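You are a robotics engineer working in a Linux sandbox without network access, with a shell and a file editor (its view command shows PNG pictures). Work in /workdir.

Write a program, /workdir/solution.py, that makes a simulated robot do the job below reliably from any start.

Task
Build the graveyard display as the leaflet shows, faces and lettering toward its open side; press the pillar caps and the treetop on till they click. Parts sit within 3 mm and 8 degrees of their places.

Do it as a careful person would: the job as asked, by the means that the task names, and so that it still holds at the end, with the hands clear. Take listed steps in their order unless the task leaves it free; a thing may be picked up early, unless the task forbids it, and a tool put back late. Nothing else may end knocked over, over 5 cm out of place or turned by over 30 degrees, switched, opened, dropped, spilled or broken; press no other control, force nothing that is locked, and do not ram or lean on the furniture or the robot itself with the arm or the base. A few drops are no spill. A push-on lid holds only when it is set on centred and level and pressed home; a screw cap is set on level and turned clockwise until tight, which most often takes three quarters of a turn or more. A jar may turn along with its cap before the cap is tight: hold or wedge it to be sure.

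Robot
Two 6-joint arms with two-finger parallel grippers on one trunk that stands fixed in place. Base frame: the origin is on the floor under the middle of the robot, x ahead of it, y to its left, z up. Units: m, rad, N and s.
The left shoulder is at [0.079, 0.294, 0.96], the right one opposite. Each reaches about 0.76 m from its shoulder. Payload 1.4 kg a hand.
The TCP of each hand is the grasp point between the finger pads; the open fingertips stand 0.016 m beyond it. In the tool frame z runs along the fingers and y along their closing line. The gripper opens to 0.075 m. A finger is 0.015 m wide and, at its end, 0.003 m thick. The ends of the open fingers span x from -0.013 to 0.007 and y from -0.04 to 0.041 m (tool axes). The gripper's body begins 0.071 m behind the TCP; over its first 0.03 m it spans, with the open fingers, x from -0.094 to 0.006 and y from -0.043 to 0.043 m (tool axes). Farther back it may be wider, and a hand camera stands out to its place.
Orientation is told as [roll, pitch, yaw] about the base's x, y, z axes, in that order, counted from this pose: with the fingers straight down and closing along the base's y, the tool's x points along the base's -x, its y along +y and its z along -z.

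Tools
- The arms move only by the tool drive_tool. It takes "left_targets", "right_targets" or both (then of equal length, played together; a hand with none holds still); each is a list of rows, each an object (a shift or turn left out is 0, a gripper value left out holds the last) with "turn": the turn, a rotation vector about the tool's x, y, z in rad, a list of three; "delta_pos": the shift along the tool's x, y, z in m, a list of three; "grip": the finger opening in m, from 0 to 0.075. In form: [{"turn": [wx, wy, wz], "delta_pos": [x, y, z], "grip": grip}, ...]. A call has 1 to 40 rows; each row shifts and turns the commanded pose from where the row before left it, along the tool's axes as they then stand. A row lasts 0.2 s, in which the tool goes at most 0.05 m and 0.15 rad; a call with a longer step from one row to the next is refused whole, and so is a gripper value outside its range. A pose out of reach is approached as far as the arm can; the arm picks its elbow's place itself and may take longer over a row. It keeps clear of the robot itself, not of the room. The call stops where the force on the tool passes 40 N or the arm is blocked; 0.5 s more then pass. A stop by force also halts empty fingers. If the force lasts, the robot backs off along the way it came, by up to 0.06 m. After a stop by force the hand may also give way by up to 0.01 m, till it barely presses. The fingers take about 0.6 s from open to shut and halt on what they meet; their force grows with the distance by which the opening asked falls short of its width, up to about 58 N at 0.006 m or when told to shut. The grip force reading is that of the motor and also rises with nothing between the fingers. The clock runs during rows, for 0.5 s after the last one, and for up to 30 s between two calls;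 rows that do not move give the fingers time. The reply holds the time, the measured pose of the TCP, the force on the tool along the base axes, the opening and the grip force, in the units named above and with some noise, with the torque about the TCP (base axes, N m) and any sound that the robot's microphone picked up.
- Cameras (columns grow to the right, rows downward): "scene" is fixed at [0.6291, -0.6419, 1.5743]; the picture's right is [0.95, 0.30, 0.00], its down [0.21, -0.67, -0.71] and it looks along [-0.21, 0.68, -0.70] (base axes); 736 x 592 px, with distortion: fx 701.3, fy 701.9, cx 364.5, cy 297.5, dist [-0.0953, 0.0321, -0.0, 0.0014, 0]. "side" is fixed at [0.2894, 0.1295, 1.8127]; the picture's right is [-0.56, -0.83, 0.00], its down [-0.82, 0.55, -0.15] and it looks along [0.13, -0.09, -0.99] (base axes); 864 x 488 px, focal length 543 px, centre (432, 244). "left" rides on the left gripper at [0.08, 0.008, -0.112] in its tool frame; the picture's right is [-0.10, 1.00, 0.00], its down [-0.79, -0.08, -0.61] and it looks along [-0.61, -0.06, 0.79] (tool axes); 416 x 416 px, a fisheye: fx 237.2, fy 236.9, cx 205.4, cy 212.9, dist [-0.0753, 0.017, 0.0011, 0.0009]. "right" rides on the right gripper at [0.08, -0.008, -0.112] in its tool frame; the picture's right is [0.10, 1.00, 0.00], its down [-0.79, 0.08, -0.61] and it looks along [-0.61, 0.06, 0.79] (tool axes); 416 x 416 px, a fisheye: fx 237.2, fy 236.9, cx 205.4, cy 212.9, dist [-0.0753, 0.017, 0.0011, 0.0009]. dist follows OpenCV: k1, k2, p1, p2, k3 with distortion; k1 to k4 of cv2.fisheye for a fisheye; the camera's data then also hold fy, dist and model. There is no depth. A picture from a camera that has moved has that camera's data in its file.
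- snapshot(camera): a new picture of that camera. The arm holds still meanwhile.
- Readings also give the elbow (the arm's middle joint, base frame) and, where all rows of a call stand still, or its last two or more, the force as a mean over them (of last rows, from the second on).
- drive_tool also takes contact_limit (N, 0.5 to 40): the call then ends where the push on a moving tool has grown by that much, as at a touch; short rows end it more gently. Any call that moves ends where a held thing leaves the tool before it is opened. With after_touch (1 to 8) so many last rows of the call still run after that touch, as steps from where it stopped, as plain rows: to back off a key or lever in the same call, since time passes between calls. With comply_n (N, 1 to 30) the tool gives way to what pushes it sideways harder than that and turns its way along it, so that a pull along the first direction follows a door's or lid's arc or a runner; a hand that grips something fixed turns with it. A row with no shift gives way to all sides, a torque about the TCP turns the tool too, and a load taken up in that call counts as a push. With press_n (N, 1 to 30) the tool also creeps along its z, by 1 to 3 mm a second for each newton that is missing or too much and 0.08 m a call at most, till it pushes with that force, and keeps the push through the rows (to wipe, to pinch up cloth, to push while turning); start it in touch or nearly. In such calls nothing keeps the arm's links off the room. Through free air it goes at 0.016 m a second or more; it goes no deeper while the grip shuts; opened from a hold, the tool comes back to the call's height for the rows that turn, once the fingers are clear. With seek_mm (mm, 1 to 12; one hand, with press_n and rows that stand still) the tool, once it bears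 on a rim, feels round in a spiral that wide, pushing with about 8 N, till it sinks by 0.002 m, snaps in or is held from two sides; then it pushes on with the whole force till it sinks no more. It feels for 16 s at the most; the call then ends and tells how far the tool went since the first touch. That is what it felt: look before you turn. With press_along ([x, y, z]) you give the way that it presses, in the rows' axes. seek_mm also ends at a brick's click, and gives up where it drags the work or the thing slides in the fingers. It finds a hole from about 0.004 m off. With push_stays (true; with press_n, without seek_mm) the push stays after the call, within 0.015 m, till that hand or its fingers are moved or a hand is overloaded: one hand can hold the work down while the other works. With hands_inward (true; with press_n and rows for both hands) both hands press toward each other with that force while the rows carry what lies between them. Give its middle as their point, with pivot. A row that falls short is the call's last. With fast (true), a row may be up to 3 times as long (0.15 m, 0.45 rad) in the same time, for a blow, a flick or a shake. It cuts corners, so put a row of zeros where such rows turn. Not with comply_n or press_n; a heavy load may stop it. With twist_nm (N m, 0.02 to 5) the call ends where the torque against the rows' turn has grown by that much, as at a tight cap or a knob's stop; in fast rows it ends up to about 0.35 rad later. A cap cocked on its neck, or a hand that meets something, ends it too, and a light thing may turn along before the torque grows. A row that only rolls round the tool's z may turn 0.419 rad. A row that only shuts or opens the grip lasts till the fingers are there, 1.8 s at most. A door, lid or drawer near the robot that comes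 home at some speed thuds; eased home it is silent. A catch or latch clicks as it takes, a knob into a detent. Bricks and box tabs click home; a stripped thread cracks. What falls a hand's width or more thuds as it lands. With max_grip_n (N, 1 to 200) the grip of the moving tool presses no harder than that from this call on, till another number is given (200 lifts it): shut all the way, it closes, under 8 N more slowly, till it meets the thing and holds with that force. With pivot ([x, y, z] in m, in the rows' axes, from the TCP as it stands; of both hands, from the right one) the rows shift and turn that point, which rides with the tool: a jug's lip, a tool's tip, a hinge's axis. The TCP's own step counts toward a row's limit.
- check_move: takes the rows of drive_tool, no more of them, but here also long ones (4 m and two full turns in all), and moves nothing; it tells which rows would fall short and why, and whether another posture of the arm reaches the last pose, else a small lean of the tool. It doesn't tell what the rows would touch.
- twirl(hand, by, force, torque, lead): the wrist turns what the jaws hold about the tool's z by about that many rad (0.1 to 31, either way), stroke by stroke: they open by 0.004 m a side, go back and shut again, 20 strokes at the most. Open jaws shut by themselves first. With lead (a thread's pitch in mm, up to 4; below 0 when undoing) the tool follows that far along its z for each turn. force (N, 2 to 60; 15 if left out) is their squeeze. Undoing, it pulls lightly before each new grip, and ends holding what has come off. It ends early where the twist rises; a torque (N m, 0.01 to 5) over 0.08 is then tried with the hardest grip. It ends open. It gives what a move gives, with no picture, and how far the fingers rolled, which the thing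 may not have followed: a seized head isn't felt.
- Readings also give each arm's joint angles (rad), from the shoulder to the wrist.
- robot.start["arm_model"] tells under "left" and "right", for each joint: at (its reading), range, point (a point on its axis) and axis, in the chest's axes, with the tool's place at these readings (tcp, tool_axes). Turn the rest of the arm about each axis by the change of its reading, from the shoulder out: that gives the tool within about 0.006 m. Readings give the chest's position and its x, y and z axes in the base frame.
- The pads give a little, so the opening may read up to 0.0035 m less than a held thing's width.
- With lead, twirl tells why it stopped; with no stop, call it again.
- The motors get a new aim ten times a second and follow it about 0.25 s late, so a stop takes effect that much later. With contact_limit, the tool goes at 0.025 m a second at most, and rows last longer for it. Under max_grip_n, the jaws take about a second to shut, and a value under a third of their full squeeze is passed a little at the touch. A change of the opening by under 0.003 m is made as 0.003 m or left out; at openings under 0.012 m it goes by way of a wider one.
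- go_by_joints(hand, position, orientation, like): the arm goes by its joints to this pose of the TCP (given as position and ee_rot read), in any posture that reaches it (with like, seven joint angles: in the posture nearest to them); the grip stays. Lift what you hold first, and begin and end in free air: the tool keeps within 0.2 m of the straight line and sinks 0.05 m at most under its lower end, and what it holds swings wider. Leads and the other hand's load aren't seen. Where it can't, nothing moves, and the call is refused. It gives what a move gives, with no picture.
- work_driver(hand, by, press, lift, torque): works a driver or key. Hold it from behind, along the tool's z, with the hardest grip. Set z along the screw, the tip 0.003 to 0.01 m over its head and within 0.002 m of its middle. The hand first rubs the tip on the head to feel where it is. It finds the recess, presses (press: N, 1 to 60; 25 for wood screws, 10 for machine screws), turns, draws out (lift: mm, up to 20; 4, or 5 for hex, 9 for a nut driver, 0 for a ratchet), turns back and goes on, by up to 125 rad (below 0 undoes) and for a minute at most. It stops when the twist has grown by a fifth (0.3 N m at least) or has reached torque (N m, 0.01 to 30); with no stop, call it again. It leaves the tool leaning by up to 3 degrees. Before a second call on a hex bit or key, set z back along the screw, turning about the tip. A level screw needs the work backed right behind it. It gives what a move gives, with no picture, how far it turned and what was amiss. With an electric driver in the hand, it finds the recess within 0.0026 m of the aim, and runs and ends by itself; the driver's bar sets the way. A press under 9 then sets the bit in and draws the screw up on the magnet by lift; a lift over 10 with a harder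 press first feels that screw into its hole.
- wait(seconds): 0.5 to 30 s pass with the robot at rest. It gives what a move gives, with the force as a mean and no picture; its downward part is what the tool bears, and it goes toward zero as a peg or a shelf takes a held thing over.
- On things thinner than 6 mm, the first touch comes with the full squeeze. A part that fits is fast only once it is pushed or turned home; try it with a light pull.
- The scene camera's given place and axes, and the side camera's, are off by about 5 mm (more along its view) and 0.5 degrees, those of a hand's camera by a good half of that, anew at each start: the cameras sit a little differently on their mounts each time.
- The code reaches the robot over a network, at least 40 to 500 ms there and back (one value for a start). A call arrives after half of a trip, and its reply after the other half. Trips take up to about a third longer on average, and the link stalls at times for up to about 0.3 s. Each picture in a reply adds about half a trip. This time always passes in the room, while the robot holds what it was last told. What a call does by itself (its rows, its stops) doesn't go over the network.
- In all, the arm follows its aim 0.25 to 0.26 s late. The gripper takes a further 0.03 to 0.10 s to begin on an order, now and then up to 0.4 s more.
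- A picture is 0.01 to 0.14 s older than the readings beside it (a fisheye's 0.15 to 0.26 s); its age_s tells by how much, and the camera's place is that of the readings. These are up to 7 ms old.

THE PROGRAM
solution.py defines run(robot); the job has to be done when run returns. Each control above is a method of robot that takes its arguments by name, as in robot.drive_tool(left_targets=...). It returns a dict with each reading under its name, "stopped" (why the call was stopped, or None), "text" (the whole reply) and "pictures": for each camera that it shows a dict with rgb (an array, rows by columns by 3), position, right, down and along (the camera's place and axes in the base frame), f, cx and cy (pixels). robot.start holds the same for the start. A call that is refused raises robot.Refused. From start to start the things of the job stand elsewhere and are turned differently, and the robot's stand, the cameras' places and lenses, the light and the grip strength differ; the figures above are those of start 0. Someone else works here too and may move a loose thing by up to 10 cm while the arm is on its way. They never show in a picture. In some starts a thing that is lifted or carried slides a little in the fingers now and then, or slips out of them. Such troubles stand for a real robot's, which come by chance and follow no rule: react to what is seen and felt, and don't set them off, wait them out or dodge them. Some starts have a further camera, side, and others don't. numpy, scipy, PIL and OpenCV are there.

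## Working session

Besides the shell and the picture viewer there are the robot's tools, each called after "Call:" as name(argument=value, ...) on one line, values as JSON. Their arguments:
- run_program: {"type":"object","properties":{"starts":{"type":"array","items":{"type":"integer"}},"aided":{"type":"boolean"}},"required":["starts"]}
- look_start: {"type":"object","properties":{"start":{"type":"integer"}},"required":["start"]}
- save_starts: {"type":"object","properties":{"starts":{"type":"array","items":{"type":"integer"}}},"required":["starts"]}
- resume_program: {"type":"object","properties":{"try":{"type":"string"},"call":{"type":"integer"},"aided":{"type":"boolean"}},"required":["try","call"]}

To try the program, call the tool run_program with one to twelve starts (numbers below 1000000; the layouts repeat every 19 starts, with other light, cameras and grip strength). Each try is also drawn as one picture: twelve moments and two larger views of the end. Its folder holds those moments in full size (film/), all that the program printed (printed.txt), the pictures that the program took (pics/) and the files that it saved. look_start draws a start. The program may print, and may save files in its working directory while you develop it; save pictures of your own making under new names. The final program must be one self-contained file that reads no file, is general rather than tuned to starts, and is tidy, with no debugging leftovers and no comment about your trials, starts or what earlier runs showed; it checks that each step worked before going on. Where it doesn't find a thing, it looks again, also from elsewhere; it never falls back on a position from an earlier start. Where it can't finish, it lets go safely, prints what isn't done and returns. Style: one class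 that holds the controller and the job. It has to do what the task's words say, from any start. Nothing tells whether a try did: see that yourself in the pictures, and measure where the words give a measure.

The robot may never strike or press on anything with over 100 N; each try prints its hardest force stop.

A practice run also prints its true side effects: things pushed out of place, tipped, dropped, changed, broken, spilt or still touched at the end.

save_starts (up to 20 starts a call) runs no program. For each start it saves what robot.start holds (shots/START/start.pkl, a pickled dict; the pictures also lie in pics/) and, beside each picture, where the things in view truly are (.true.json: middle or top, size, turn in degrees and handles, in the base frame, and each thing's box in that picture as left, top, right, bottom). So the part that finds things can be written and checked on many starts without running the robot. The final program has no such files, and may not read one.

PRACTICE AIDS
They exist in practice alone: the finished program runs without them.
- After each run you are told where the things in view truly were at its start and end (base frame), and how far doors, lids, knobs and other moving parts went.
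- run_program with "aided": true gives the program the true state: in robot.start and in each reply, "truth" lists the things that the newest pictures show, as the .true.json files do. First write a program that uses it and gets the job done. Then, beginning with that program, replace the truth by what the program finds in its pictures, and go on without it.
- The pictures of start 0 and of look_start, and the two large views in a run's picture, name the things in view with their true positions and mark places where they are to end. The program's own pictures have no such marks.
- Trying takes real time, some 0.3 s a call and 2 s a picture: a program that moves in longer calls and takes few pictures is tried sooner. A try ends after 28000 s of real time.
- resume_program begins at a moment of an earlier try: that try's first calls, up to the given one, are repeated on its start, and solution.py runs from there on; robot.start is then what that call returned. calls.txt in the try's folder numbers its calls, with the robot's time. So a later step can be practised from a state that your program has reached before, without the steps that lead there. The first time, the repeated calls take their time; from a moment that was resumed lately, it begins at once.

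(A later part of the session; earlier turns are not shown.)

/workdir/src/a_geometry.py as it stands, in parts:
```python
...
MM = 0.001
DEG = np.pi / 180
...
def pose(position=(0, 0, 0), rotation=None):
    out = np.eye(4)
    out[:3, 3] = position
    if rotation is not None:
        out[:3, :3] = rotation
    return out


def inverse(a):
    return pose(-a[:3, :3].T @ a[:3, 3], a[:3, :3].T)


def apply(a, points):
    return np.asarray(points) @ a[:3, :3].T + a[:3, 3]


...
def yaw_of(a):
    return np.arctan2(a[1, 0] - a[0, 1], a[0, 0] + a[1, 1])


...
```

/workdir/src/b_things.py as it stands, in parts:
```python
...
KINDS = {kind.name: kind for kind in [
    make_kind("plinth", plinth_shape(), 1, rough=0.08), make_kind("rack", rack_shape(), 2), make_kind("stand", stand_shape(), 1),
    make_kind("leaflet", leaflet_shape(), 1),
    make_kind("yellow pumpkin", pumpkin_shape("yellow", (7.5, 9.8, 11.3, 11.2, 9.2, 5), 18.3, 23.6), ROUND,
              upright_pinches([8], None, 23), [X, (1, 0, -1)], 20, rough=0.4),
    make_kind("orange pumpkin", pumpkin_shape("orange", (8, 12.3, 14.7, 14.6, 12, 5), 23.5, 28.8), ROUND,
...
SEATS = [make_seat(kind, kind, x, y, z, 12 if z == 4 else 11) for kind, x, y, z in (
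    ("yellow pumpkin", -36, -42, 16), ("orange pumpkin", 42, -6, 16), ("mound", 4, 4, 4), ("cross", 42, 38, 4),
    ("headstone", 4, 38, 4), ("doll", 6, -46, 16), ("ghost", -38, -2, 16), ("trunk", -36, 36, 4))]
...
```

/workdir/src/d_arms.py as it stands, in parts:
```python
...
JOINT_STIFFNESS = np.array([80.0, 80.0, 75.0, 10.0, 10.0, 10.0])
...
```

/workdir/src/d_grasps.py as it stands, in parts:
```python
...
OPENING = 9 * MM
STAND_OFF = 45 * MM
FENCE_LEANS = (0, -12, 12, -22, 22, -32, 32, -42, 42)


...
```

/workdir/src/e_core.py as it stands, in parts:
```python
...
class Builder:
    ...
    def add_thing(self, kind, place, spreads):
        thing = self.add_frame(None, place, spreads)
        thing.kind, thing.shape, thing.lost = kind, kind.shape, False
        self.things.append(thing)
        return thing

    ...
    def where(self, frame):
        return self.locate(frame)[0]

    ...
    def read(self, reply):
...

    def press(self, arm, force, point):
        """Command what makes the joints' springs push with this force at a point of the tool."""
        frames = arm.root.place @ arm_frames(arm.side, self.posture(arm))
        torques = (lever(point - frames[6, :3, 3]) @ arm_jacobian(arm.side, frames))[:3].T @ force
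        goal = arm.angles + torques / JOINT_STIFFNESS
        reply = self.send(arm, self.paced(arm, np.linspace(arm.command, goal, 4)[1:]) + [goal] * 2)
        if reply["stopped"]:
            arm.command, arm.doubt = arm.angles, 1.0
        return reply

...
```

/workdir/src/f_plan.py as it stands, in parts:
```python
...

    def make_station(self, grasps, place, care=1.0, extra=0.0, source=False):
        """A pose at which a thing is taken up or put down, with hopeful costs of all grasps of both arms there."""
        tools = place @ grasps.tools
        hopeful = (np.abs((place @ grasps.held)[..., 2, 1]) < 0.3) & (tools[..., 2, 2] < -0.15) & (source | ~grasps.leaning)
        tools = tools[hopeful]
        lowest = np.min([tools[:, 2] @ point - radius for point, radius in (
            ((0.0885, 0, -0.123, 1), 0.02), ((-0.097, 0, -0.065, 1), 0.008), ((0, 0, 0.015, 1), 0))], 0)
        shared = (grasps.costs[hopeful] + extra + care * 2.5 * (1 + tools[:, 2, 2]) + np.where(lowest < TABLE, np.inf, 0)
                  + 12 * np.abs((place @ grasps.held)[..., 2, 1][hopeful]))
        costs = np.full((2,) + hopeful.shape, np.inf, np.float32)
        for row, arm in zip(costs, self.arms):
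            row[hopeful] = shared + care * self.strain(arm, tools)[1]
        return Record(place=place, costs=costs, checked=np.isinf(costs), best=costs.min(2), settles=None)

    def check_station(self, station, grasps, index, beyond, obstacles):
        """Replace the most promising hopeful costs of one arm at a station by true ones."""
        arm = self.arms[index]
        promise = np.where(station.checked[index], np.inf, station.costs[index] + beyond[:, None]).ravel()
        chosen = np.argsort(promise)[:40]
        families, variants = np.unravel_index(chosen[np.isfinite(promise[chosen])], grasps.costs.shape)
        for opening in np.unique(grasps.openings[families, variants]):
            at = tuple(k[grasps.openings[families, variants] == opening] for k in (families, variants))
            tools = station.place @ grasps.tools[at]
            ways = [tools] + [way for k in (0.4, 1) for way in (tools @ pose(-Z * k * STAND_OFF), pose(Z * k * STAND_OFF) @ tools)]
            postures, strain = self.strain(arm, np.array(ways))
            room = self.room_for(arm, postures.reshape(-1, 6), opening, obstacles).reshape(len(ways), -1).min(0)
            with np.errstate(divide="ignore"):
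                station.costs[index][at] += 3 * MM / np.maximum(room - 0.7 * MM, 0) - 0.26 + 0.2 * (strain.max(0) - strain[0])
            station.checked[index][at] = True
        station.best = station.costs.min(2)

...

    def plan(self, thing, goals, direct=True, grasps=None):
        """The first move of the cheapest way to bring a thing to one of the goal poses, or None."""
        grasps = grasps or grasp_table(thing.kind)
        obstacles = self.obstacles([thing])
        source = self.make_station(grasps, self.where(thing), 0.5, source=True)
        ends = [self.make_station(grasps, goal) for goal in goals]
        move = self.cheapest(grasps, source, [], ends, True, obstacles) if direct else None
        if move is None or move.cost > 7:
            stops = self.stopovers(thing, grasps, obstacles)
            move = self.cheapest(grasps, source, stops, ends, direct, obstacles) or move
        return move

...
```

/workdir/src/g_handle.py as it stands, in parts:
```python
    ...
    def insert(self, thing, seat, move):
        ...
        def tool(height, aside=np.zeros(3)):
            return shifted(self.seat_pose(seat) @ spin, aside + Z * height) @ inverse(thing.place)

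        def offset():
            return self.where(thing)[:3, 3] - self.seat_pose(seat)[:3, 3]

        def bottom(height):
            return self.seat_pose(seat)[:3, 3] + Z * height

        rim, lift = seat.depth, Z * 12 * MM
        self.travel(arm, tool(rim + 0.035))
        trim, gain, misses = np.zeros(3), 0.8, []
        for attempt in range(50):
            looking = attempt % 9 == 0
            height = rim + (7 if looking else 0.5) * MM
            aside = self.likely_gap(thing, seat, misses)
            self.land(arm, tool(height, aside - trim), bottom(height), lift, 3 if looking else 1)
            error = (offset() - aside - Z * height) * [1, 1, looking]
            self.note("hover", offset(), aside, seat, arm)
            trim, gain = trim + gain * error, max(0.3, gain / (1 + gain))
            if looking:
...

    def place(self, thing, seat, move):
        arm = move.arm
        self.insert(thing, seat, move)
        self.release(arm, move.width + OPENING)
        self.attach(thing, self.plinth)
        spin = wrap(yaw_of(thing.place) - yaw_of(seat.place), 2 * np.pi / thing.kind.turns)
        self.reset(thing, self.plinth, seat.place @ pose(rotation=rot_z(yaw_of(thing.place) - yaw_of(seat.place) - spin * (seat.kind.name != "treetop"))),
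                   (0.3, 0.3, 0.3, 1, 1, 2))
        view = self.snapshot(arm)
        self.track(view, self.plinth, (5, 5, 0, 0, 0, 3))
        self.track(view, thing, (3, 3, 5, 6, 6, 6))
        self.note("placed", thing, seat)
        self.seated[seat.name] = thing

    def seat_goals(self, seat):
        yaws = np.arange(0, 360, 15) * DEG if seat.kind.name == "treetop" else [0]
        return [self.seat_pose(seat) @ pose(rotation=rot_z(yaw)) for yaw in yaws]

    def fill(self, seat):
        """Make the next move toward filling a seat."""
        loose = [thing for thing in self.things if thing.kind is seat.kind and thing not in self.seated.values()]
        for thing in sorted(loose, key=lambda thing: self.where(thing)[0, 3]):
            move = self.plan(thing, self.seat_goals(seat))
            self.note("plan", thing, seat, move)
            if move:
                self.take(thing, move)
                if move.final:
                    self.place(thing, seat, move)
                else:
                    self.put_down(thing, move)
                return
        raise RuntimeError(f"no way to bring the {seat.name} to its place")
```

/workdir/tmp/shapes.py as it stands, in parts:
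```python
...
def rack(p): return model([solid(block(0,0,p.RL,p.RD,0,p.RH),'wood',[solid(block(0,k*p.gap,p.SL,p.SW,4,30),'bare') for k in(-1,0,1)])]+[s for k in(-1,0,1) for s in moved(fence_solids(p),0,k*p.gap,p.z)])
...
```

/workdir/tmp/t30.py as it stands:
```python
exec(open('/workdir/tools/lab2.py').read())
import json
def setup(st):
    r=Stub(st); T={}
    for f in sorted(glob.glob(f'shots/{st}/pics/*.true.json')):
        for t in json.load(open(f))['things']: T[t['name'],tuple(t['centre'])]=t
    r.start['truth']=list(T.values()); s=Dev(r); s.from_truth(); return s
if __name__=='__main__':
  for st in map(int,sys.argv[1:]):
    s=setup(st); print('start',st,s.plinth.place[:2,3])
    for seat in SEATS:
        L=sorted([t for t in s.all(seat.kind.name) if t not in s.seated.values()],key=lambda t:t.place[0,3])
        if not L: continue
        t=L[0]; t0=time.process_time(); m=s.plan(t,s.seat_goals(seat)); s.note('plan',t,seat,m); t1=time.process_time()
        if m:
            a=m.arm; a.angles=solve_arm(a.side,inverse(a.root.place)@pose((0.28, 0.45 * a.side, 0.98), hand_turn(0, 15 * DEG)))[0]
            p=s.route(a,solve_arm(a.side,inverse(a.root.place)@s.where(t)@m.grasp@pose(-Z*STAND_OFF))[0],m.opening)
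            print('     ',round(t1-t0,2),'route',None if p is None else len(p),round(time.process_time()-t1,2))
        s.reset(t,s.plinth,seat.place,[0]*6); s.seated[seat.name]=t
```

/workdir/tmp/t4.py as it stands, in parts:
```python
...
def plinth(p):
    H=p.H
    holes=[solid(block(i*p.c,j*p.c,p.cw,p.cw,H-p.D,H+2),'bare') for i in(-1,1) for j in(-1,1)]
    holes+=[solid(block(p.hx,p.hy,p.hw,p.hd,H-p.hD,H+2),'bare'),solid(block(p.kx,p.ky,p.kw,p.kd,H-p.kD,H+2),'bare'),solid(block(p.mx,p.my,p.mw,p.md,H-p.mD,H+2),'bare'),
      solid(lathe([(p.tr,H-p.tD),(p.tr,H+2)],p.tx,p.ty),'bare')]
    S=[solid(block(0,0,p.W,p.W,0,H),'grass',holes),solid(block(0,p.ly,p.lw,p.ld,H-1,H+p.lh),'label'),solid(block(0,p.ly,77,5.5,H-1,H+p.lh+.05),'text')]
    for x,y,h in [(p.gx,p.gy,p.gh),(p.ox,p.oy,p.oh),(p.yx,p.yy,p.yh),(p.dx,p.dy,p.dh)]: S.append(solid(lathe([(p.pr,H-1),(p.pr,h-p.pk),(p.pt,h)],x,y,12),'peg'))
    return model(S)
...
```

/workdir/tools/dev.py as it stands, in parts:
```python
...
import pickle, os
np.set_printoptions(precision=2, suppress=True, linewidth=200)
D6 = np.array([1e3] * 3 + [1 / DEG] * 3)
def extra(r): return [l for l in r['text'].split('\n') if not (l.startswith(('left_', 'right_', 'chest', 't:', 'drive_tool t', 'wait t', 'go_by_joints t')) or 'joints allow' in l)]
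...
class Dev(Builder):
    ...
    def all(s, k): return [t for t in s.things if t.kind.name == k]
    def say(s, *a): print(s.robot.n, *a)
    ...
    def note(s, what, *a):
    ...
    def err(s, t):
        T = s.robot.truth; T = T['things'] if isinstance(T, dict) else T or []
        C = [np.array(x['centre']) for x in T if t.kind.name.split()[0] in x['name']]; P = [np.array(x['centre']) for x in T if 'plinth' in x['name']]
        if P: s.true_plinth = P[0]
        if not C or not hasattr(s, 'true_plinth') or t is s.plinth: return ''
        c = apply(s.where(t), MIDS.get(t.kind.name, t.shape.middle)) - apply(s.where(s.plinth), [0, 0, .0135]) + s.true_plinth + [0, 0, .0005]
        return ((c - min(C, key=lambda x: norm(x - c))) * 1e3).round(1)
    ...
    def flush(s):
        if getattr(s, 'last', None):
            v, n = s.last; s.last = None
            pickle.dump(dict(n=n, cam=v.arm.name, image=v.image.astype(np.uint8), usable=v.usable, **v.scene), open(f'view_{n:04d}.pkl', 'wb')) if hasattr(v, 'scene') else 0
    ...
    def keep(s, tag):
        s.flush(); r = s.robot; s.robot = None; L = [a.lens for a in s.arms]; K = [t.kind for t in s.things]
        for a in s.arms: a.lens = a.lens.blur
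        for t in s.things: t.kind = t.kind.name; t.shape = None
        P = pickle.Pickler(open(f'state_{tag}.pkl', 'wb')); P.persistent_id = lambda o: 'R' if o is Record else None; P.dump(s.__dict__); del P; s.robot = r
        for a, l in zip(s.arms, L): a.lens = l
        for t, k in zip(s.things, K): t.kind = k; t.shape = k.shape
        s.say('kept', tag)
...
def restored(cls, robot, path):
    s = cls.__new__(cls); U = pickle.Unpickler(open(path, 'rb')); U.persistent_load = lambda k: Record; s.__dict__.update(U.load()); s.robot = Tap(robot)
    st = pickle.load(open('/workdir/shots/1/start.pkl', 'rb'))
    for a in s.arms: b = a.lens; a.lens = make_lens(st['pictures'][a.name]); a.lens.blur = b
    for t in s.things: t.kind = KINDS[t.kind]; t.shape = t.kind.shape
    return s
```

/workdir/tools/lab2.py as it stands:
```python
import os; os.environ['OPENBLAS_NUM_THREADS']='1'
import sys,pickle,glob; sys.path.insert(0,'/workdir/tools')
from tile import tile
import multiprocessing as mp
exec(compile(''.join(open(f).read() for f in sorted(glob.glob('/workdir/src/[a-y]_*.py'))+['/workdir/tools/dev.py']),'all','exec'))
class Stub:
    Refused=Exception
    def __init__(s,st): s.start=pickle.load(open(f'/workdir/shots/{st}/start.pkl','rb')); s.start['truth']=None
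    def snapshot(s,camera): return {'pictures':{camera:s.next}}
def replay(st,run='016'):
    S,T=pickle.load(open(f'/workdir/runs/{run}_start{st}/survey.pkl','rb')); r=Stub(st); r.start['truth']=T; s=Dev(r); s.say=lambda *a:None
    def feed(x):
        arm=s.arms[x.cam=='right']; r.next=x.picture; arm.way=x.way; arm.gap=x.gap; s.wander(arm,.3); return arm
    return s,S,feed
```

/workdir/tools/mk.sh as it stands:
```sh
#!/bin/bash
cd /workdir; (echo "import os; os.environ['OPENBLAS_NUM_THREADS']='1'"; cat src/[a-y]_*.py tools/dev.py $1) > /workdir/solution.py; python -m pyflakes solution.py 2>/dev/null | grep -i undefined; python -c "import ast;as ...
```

```bash
cd /workdir; python - <<'E'
import re
p='src/f_plan.py'; t=open(p).read()
t=t.replace("def make_station(self, grasps, place, care=1.0, extra=0.0, source=False):","def make_station(self, grasps, place, care=1.0, extra=0.0, source=False, rise=STAND_OFF):")
t=t.replace("best=costs.min(2), settles=None)","best=costs.min(2), settles=None, rise=rise)")
t=t.replace("pose(Z * k * STAND_OFF) @ tools)]","pose(Z * k * station.rise) @ tools)]")
t=t.replace("def plan(self, thing, goals, direct=True, grasps=None):","def plan(self, thing, goals, rise=STAND_OFF, direct=True, grasps=None):")
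t=t.replace("ends = [self.make_station(grasps, goal) for goal in goals]","ends = [self.make_station(grasps, goal, rise=rise) for goal in goals]")
open(p,'w').write(t)
p='src/g_handle.py'; t=open(p).read()
t=t.replace("move = self.plan(thing, self.seat_goals(seat))","move = self.plan(thing, self.seat_goals(seat), seat.depth + HOVER)")
t=t.replace("tool(rim + 0.035)","tool(rim + HOVER)")
open(p,'w').write(t)
p='src/d_grasps.py'; t=open(p).read()
t=t.replace("STAND_OFF = 45 * MM\n","STAND_OFF = 45 * MM\nHOVER = 26 * MM\n")
open(p,'w').write(t)
E
cat > tmp/t41.py <<'E'
exec(open('/workdir/tmp/t30.py').read().split("if __name__")[0])
for st in range(19):
    s=setup(st); P=s.plinth.place; B=inverse(s.rack.place)@P
    print(st,P[:2,3].round(3),round(yaw_of(P)/DEG),'bench',B[:2,3].round(3),round(yaw_of(B)/DEG),'rack',s.rack.place[:2,3].round(3))
s=restored(Dev,Stub(1),'runs/022_start1/state_front_right_pillar.pkl')
for seat in SEATS[12:15]:
  for t in s.all('fence'):
    m=s.plan(t,s.seat_goals(seat),seat.depth+HOVER); s.note('plan',t,seat,m)
E
sed -i 's/np.set_printoptions(precision=2/np.set_printoptions(precision=3/' tools/dev.py; python tmp/t41.py;  sed -i 's/np.set_printoptions(precision=3/np.set_printoptions(precision=2/' tools/dev.py
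```

```text
0 [0.567 0.063] -90 bench [ 0.192 -0.03 ] 0 rack [0.597 0.255]
1 [0.456 0.021] -91 bench [ 0.184 -0.041] -1 rack [0.497 0.205]
2 [0.498 0.115] -92 bench [0.19  0.001] -2 rack [0.497 0.305]
3 [0.494 0.046] -89 bench [ 0.209 -0.003] 1 rack [0.497 0.255]
4 [0.52  0.167] -92 bench [ 0.188 -0.027] -2 rack [0.547 0.355]
5 [0.589 0.019] -84 bench [ 0.186 -0.008] 6 rack [0.597 0.205]
6 [0.574 0.132] -89 bench [ 0.173 -0.023] 1 rack [0.597 0.305]
7 [0.609 0.001] -40 bench [ 0.185 -0.016] 5 rack [0.489 0.143]
8 [0.595 0.121] -93 bench [ 0.184 -0.002] -3 rack [0.597 0.305]
9 [0.615 0.004] -85 bench [ 0.201 -0.032] 5 rack [0.647 0.205]
10 [0.645 0.046] -95 bench [ 0.209 -0.002] -5 rack [0.647 0.255]
11 [0.545 0.077] -97 bench [ 0.178 -0.052] -7 rack [0.597 0.255]
12 [0.452 0.124] -89 bench [ 0.181 -0.045] 1 rack [0.497 0.305]
13 [0.376 0.064] -86 bench [ 0.191 -0.071] 4 rack [0.447 0.255]
14 [0.628 0.05 ] -85 bench [ 0.205 -0.019] 5 rack [0.647 0.255]
15 [ 0.605 -0.022] 82 bench [ 0.177 -0.042] 172 rack [0.647 0.155]
16 [0.546 0.081] -92 bench [ 0.174 -0.001] -2 rack [0.547 0.255]
17 [0.567 0.113] -90 bench [ 0.192 -0.03 ] 0 rack [0.597 0.305]
18 [0.532 0.053] -88 bench [ 0.202 -0.015] 2 rack [0.547 0.255]
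0 PLAN t0 cpu3 back fence [0.535 0.205] left cost 1.6 final True tilts 20 20 w4 z38 lean False
0 PLAN t0 cpu4 back fence [0.497 0.205] left cost 1.5 final True tilts 20 20 w4 z38 lean False
0 PLAN t0 cpu4 back fence [0.459 0.205] left cost 1.5 final True tilts 20 20 w4 z38 lean False
0 PLAN t0 cpu4 left fence [0.535 0.205] left cost 0.8 final True tilts 10 10 w4 z38 lean False
0 PLAN t0 cpu4 left fence [0.497 0.205] left cost 0.7 final True tilts 10 10 w4 z38 lean False
0 PLAN t0 cpu4 left fence [0.459 0.205] left cost 0.6 final True tilts 10 10 w4 z38 lean False
0 PLAN t0 cpu4 right fence [0.535 0.205] left cost 1.1 final True tilts 20 20 w4 z38 lean False
0 PLAN t0 cpu4 right fence [0.497 0.205] left cost 1.0 final True tilts 20 20 w4 z38 lean False
0 PLAN t0 cpu5 right fence [0.459 0.205] left cost 1.0 final True tilts 20 20 w4 z38 lean False
```

```bash
cd /workdir; cat > tmp/e9.py <<'E'
def run(robot):
    s=restored(Dev,robot,'/workdir/runs/022_start1/state_front_right_pillar.pkl'); L,R=s.arms; s.robot.n=269
    for seat in SEATS[12:15]:
        try: s.fill(seat)
        except RuntimeError as e:
            s.say('FAILED',e); s.keep('stuck'); break
        s.keep(seat.name.replace(' ','_'))
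    s.flush(); pickle.dump(s.robot.log,open('log.pkl','wb'))
    print('\n'*3000)
E
tools/mk.sh tmp/e9.py
```

```text
(no output)
```

Call:
resume_program(try="022_start1", call=269, aided=true)

```text
start 1: the program ran to its end; ended at 674 s after 72 calls; force stops 0; side effects: none; picture: runs/023_start1/film.png
truly, at the start (base frame, m): display plinth middle [0.456, 0.021, 0.753], turned -91.0 degrees; stone pillar middle [0.563, 0.245, 0.772], turned 86.0 degrees; stone pillar middle [0.279, 0.262, 0.772], turned -115.0 degrees; stone pillar middle [0.284, 0.193, 0.772], turned 37.0 degrees; stone pillar middle [0.339, 0.22, 0.772], turned 169.0 degrees; fence panel middle [0.535, 0.205, 0.766], turned -90.0 degrees; fence panel middle [0.497, 0.205, 0.766], turned -90.0 degrees; fence panel middle [0.459, 0.205, 0.766], turned -90.0 degrees; headstone middle [0.567, -0.131, 0.767], turned 146.0 degrees; stone cross middle [0.5, -0.191, 0.773], turned -90.0 degrees; tree trunk middle [0.5, -0.245, 0.78], turned -90.0 degrees; moss mound middle [0.275, -0.075, 0.753], turned -167.0 degrees; orange model pumpkin middle [0.354, -0.195, 0.755], turned -104.0 degrees; yellow model pumpkin middle [0.636, -0.271, 0.752], turned 127.0 degrees; model ghost middle [0.391, -0.1, 0.76], turned 51.0 degrees; tiny doll middle [0.3, -0.212, 0.762], turned 9.0 degrees
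truly, at the end (base frame, m): display plinth middle [0.455, 0.021, 0.753], turned -91.0 degrees; stone pillar middle [0.385, -0.046, 0.776], turned -1.0 degrees; stone pillar middle [0.524, 0.088, 0.776], turned -91.0 degrees; stone pillar middle [0.521, -0.048, 0.776], turned -92.0 degrees; stone pillar middle [0.388, 0.091, 0.776], turned 179.0 degrees; fence panel middle [0.453, -0.047, 0.778], turned -1.0 degrees; fence panel middle [0.457, 0.09, 0.778], turned -1.0 degrees; fence panel middle [0.523, 0.021, 0.778], turned -91.0 degrees; headstone middle [0.493, 0.016, 0.771], turned -91.0 degrees; stone cross middle [0.492, -0.022, 0.773], turned -91.0 degrees; tree trunk middle [0.492, 0.057, 0.779], turned -46.0 degrees; moss mound middle [0.458, 0.017, 0.757], turned 89.0 degrees; orange model pumpkin middle [0.448, -0.019, 0.771], turned -59.0 degrees; yellow model pumpkin middle [0.636, -0.271, 0.752], turned 127.0 degrees; model ghost middle [0.454, 0.058, 0.776], turned -91.0 degrees; tiny doll middle [0.405, 0.016, 0.778], turned -91.0 degrees
```

```bash
cd /workdir; grep -v '^$' runs/023_start1/printed.txt | cut -c1-150; ls runs/023_start1/film | tail -4
```

```text
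269 PLAN t0 cpu1 back fence [0.46 0.2 ] left cost 1.5 final True tilts 20 20 w4 z38 lean False
272   fence q0.22 s2.4 err [-1.8  0.9  0. ]
274   landed [-0.32 -0.36 -1.94  0.09  0.16  0.08] [-0.1  0.1  0.3]
276   landed [ 0.81 -1.06 -0.44 -0.1  -0.16  0.06] [0.2 1.1 0.3]
277   grip 3.0 of 4.0, 54.0 N
279   fence q0.43 s4.2 err [0.6 0.3 0. ] [-14.94   0.    45.07]
282   hover [ 0.06 -0.34  4.94] aside [0. 0.] F -0.13
283   plinth q0.13 s1.8 err 
283   pillar none err [ 0.2 -0.9  0.1]
283   pillar q0.21 s0.6 err [-0.6 -0.9  0.1]
283   fence q0.32 s5.0 err [-0.1 -0.6 -1.1] [-14.55   1.68  45.24]
285   hover [-0.48 -0.67 -0.91] aside [0. 0.] F -0.7
286   try [ 0.86 -2.09 -6.6 ] aside [0. 0.] F -0.1 err [-0.6 -1.2 -1.1]
287   down [-0.81 -1.53 -0.42] aside [0. 0.] F 3.0 err [-0.2 -0.8 -0.4]
290   plinth q0.16 s1.1 err 
290   fence q0.14 s3.0 err [-1.   1.4 -0. ]
290   PLACED back fence [ 0.34  0.32 -0.14 -1.5   2.04 -0.04]
290 kept back_fence
290 PLAN t576 cpu3 left fence [0.5 0.2] left cost 0.7 final True tilts 10 10 w4 z38 lean False
293   fence q0.20 s3.0 err [-1.6  0.6 -0. ]
295   landed [ 0.52 -0.11 -0.51 -0.25 -0.43 -0.01] [-2.1  0.4  0.8]
296   grip 3.0 of 4.0, 54.0 N
298   fence q0.36 s1.7 err [-0.1  1.3 -0.3] [ 5.87 -0.   46.2 ]
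301   hover [-1.05 -0.43  6.31] aside [0. 0.] F -0.28
302   plinth q0.17 s1.8 err 
302   pillar q0.11 s1.5 err [-0.9  0.8  0.1]
302   pillar q0.34 s0.5 err [ 0.2 -0.9  0.1]
302   fence q0.20 s0.8 err [-1.8 -0.1  0. ] [ 6.15 -0.04 46.5 ]
304   hover [ 0.3  -0.12  0.28] aside [0. 0.] F -0.1
305   try [ 0.76 -1.92 -6.48] aside [0. 0.] F 0.0 err [-1.3  0.1  0. ]
306   down [ 0.27 -2.01  8.71] aside [0. 0.] F 5.0 err [-0.8 -0.  -0.3]
309   hover [ 1.12 -0.59  0.36] aside [-0.25  0.  ] F -0.2
310   try [ 1.07 -1.82 -4.55] aside [-0.25  0.  ] F 1.5 err [-2.  -0.8 -0.1]
311   down [-0.62 -2.12  8.42] aside [-0.25  0.  ] F 5.3 err [-1.7 -1.2 -0.6]
314   hover [ 0.05 -0.36  0.79] aside [-0.25  0.  ] F -1.2
315   try [ 1.38 -1.65 -2.47] aside [-0.25  0.  ] F 3.1 err [-1.9 -0.8 -1. ]
318   hover [0.03 0.07 1.49] aside [-0.5   0.25] F -0.1
319   try [-0.4  -0.01 -6.23] aside [-0.5   0.25] F 1.0 err [-1.5 -0.  -0.7]
320   down [-1.83  0.22  1.14] aside [-0.5   0.25] F 5.4 err [-1.8 -0.8  0.1]
323   plinth q0.18 s1.4 err 
323   fence q0.13 s1.8 err [-0.4 -1.   0. ]
323   PLACED left fence [-0.36 -0.11 -0.11  0.3  -0.2  -0.08]
323 kept left_fence
323 PLAN t640 cpu4 right fence [0.54 0.2 ] left cost 1.1 final True tilts 20 20 w4 z38 lean False
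325   fence q0.23 s2.8 err [-1.5  0.9 -0. ]
327   landed [ 0.62 -0.36  0.68 -0.06 -0.13 -0.17] [ 0.7 -0.5  1. ]
328   grip 3.0 of 4.0, 54.1 N
330   fence q0.30 s1.2 err [0.1 0.9 0.5] [13.23 -0.   45.35]
333   hover [0.13 0.73 6.96] aside [0. 0.] F -0.6
334   plinth q0.20 s1.5 err 
334   pillar q0.13 s1.6 err [-0.6  0.   0.3]
334   pillar q0.20 s2.1 err [ 0.4 -0.9  0.1]
334   fence q0.28 s2.9 err [-1.5 -0.3  1.2] [13.54  0.29 44.89]
336   hover [-0.93  0.18  0.34] aside [0. 0.] F -0.8
337   try [-2.59  1.04 -8.77] aside [0. 0.] F -0.4 err [-3.   0.   0.7]
338   down [-3.6   0.44  1.21] aside [0. 0.] F 3.1 err [-3.1 -0.5  0.2]
341   plinth q0.24 s0.7 err 
341   fence q0.17 s1.7 err [0.5 0.  0. ]
341   PLACED right fence [0.09 0.03 0.1  1.3  0.73 0.81]
341 kept right_fence
08_343s.png
09_434s.png
10_605s.png
11_674s.png
```

View /workdir/runs/023_start1/film.png

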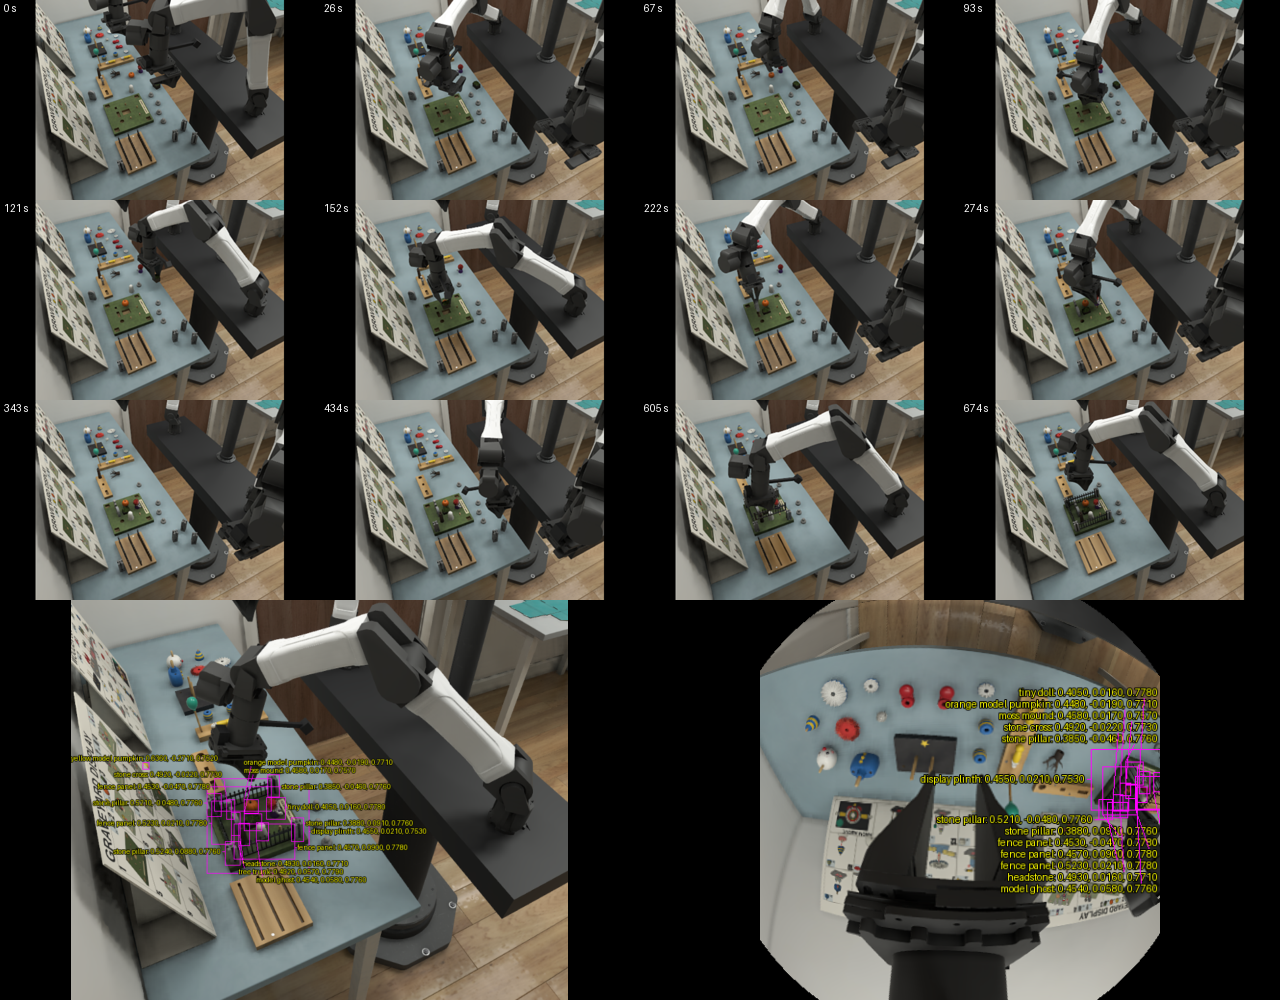

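```bash
cd /workdir
cat tmp/t24.py | head -60; python - <<'E'
import pickle,numpy as np
np.set_printoptions(precision=3,suppress=True)
x=pickle.load(open('/workdir/tmp/shape2_tree.pkl','rb')); print(type(x),len(x)); print(x[1])
E
```

```text
exec(open('/workdir/tools/refine.py').read())
out,T,Bn,TH=pickle.load(open('runs/017_start1/close.pkl','rb'))
lens=make_lens(pickle.load(open('shots/1/start.pkl','rb'))['pictures']['left'])
def views(tag,blur):
    V=[]
    for v in out:
        if v.tag==tag:
            m=draw(lens,[Record(shape=hand_shape(1 if v.cam=='left' else -1,v.gap),place=inverse(v.mount))],(0,0,416,416),False)[1][0]>0
            V.append(Record(lens=lens,image=v.image.astype(np.float32),pose=v.pose,cast=np.ones(3),blur=blur,usable=v.usable&~(cv2.dilate(m.astype(np.uint8),np.ones((9,9)))>0)))
    return V
def go(name,build,P,fixed,V,W,pr,levels,sp=2.,zoom=3):
    fn=f'tmp/shape2_{name}.pkl'
    if os.path.exists(fn): Q,W=pickle.load(open(fn,'rb')); P.update({k:v for k,v in Q.items() if k in P and k not in fixed})
    items=[item(v,0,pre=inverse(v.pose),zoom=zoom) for v in V]; X={0:W}; pr=(W,np.diag(np.array(pr)**-2.))
    refine(build,P,[],items,X,{0:pr},[3,2,1,1],quiet=True); free=[k for k in P if k not in fixed]
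    refine(build,P,free,items,X,{0:pr},levels,quiet=True,h=.3,sp=sp); W=X[0]
    items=[item(v,i,pre=inverse(v.pose),zoom=zoom) for i,v in enumerate(V)]; X={i:W for i in range(len(V))}
    refine(build,P,free,items,X,{i:prior(W,.0003,.004) for i in X},[0,0,0],quiet=False,h=.3,sp=sp)
    pickle.dump((P,W),open(fn,'wb')); print(W[:3,3],lean_of(W)/DEG,W[:3,:3])
    cv2.imwrite('tmp/a.png',tile([r[1] for r in pictures(build,P,items,X)],2)); return P,W
if __name__=='__main__' and sys.argv[1]=='tree':
    N=dict(a=[(-4,3,15),(-10,8,28),(-12,10,35),(-17.5,11,47.5)],b=[(-11,7,26),(-17,2,29),(-22,.5,35.5)],c=[(-11,10,33),(-5,10.5,39),(-.5,12,47)],
           d=[(4,3,15),(11,7,27),(15,8,35),(19.5,10,43.5)],e=[(14,7,33),(11.5,1,39),(11.7,-1,47.5)],
           f=[(0,-4,15),(0,-11,26),(-.5,-14,34),(1.5,-19,42)],g=[(-.5,-13,33),(-3.5,-8,40),(-7,-5,48)],h=[(1,-10,24),(7,-14,28),(12.5,-16,36)],i=[(10,7,25),(5,11,28),(2,14,34)])
    P=dict(r0=8,r1=8.4,z1=2,r2=8.2,z2=16,r3=5,z3=19,hr=3.3,m0=3.4,m1=2.4,m2=1.8,m3=.7,t0=1.4,t1=1.,t2=.5)
    for k,L in N.items():
        for j,p in enumerate(L):
            for c,x in zip('xyz',p): P[f'{k}{j}{c}']=x
    def build(p):
        d=p.__dict__; S=[solid(lathe([(p.r0,0),(p.r1,p.z1),(p.r2,p.z2),(p.r3,p.z3)],sides=14),'bark',[solid(lathe([(p.hr,-3),(p.hr,10)],sides=10),'soil')])]
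        for k,L in N.items():
            r=[max(.2,d[('m' if len(L)==4 else 't')+str(j)]) for j in range(len(L))]; pts=[[d[f'{k}{j}{c}'] for c in 'xyz'] for j in range(len(L))]
            S+=[solid(limb(pts[j],pts[j+1],r[j],r[j+1],6),'bark') for j in range(len(L)-1)]
        return model(S)
    P,W=go('tree',build,P,[],views('tree',.5),pickle.load(open('tmp/treeF.pkl','rb'))@pose((0,0,-.004)),[.002]*3+[.1,.1,.02],[1.5,1.5,1,1,1,.5,.5,0,0],3.)
    for k,L in N.items(): print(k,[tuple(round(P[f'{k}{j}{c}'],1) for c in 'xyz') for j in range(len(L))])
if __name__=='__main__' and sys.argv[1]=='cap':
    def build(p): return model([solid(lathe([(p.r0,0),(p.r1,p.z1),(p.r2,p.z2),(p.r3,p.z3)],sides=16),'stone'),solid(egg((0,0,p.bz),(p.br,p.br,p.bh)),'stone')])
    go('cap',build,dict(r0=9,r1=10,z1=2,r2=9.5,z2=6.5,r3=6,z3=9.5,bz=14,br=5.3,bh=5.3),[],views('cap',.85),pose(apply(Bn,[.179,-.185,0])),[.003,.003,.0001,.001,.001,.001],[1,1,.5,0,0],zoom=4)
if __name__=='__main__' and sys.argv[1]=='doll':
    def build(p):
        S=[solid(lathe([(p.r0,0),(p.r1,p.z1),(p.r2,p.z2),(p.r3,p.z3)],sides=14),'dress'),solid(egg((0,p.hy,p.hz),(p.hr,p.hr,p.hh)),'white'),
           solid((egg((0,0,0),(p.ra,p.rb,p.rc))@rot_x(p.rt*.1).T)+(0,p.ry,p.rz),'hair'),solid(lathe([(p.cr,p.cz-1),(p.cr-1,p.cz+1.5)],sides=10),'white')]
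        for s in(-1,1): S+=[solid(limb((s*p.a0x,p.a0y,p.a0z),(s*p.a1x,p.a1y,p.a1z),p.ar,p.ar,6),'white'),solid(limb((s*p.l0x,-6,p.l0z),(s*p.l1x,p.l1y,p.l1z),p.lr,p.lr,6),'white'),solid(egg((s*p.sx,p.sy,p.sz),(p.sr,p.sd,p.sh),6),'ink')]
        S+=[solid(egg((s*p.ex,p.ey,p.ez),(1.3,1,1.3),6),'ink') for s in(-1,1)]+[solid(egg((0,p.ny,p.nz),(1.5,1,1.3),6),'hair')]
        return model(S)
    P=dict(r0=11,r1=11.5,z1=3,r2=10.4,z2=11,r3=7.3,z3=20.5,ey=-9.6,ez=32,ex=3.7,ny=-10.6,nz=28.5,hy=0,hz=31,hr=10.5,hh=10.5,ry=3,rz=36,ra=13,rb=13,rc=8.5,rt=-6,cr=9,cz=21,a0x=8.5,a0y=-1,a0z=19,a1x=9.5,a1y=-7,a1z=10,ar=2.6,l0x=5,l0z=4,l1x=7.5,l1y=-15,l1z=4,lr=2.7,sx=7.7,sy=-17,sz=4.5,sr=3,sd=2.5,sh=3)
    W=[p for k,p in TH if k=='doll'][0]
    go('doll',build,P,['r0','r1','z1','r2','z2','r3','z3','hh','hr'],views('doll',.5),W,[.003,.003,.0001,.001,.001,.1],[2,1.5,1,1,.5,.5,0,0],zoom=3); print(W[:3,3]*1e3,pickle.load(open('tmp/shape2_doll.pkl','rb'))[1][:3,3]*1e3,yaw_of(W)/DEG)
<class 'tuple'> 2
[[-0.084  0.104  0.991  0.404]
 [-0.995  0.049 -0.09  -0.246]
 [-0.058 -0.993  0.099  0.747]
 [ 0.     0.     0.     1.   ]]
```

```bash
cd /workdir; python - <<'E'
p='src/g_handle.py'; t=open(p).read()
t=t.replace('''    def place(self, thing, seat, move):''','''    def click(self, thing, seat, arm, offset):
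        """Press ever harder on a part that sits on its peg. Tells whether it clicked on."""
        if offset()[2] > seat.depth - 1.5 * MM:
            return False
        point, start = self.where(thing)[:3, 3], arm.angles
        for force in (6, 12, 18, 24, 30, 35):
            reply = self.press(arm, start, -Z * force, point)
            self.note("press", force, offset() / MM, arm.force, extra(reply), self.err(thing))
            if "click" in reply["text"] or reply["stopped"]:
                break
        self.press(arm, arm.angles, np.zeros(3), point)
        self.note("relieved", offset() / MM, arm.force)
        return "click" in reply["text"]

    def place(self, thing, seat, move):''')
open(p,'w').write(t)
p='src/e_core.py'; t=open(p).read()
t=t.replace("def press(self, arm, force, point):","def press(self, arm, angles, force, point):").replace("goal = arm.angles + torques / JOINT_STIFFNESS","goal = angles + torques / JOINT_STIFFNESS")
open(p,'w').write(t)
E
cat > tmp/e10.py <<'E'
def run(robot):
    s=restored(Dev,robot,'/workdir/runs/023_start1/state_right_fence.pkl'); L,R=s.arms; s.robot.n=341
    B=s.where(s.rack)
    for x,y in ((0.082,-0.158),(0.13,-0.162),(0.179,-0.185),(0.24,-0.175)): s.add_thing(KINDS['cap'],pose(apply(B,[x,y,0])),[.003,.003,.0001,.001,.001,.001])
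    s.add_thing(KINDS['treetop'],pickle.load(open('/workdir/tmp/shape2_tree.pkl','rb'))[1],[.003,.003,.001,.05,.05,.05])
    for seat in SEATS[15:17]:
        try: s.fill(seat)
        except RuntimeError as e:
            s.say('FAILED',e); s.keep('stuck'); break
        s.keep(seat.name.replace(' ','_'))
    s.flush(); pickle.dump(s.robot.log,open('log.pkl','wb'))
    print('\n'*3000)
E
sed -i 's/for attempt in range(50)/for attempt in range(18)/' src/g_handle.py; tools/mk.sh tmp/e10.py; tail -1 runs/023_start1/calls.txt
```

```text
341 674.2 s snapshot
```

Call:
resume_program(try="023_start1", call=341, aided=true)

```text
start 1: the program ran to its end; ended at 889 s after 129 calls; force stops 0; side effects: yard pillar is still touched; yard cap is still touched; picture: runs/024_start1/film.png
truly, at the start (base frame, m): display plinth middle [0.456, 0.021, 0.753], turned -91.0 degrees; stone pillar middle [0.563, 0.245, 0.772], turned 86.0 degrees; stone pillar middle [0.279, 0.262, 0.772], turned -115.0 degrees; stone pillar middle [0.284, 0.193, 0.772], turned 37.0 degrees; stone pillar middle [0.339, 0.22, 0.772], turned 169.0 degrees; fence panel middle [0.535, 0.205, 0.766], turned -90.0 degrees; fence panel middle [0.497, 0.205, 0.766], turned -90.0 degrees; fence panel middle [0.459, 0.205, 0.766], turned -90.0 degrees; headstone middle [0.567, -0.131, 0.767], turned 146.0 degrees; stone cross middle [0.5, -0.191, 0.773], turned -90.0 degrees; tree trunk middle [0.5, -0.245, 0.78], turned -90.0 degrees; moss mound middle [0.275, -0.075, 0.753], turned -167.0 degrees; orange model pumpkin middle [0.354, -0.195, 0.755], turned -104.0 degrees; yellow model pumpkin middle [0.636, -0.271, 0.752], turned 127.0 degrees; model ghost middle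 [0.391, -0.1, 0.76], turned 51.0 degrees; tiny doll middle [0.3, -0.212, 0.762], turned 9.0 degrees
truly, at the end (base frame, m): display plinth middle [0.451, 0.022, 0.753], turned -90.0 degrees; stone pillar middle [0.382, -0.046, 0.777], turned 0.0 degrees; stone pillar middle [0.519, 0.09, 0.795], turned -91.0 degrees; stone pillar middle [0.518, -0.048, 0.777], turned -90.0 degrees; stone pillar middle [0.382, 0.09, 0.777], turned 180.0 degrees; fence panel middle [0.45, -0.047, 0.778], turned -1.0 degrees; fence panel middle [0.449, 0.09, 0.789], turned 0.0 degrees; fence panel middle [0.519, 0.02, 0.787], turned -90.0 degrees; headstone middle [0.489, 0.017, 0.771], turned -90.0 degrees; stone cross middle [0.489, -0.021, 0.773], turned -90.0 degrees; tree trunk middle [0.487, 0.058, 0.78], turned -46.0 degrees; moss mound middle [0.455, 0.018, 0.757], turned 90.0 degrees; orange model pumpkin middle [0.445, -0.019, 0.771], turned -58.0 degrees; yellow model pumpkin middle [0.636, -0.271, 0.752], turned 127.0 degrees; model ghost middle [0.449, 0.059, 0.776], turned -90.0 degrees; tiny doll middle [0.402, 0.016, 0.778], turned -91.0 degrees
```

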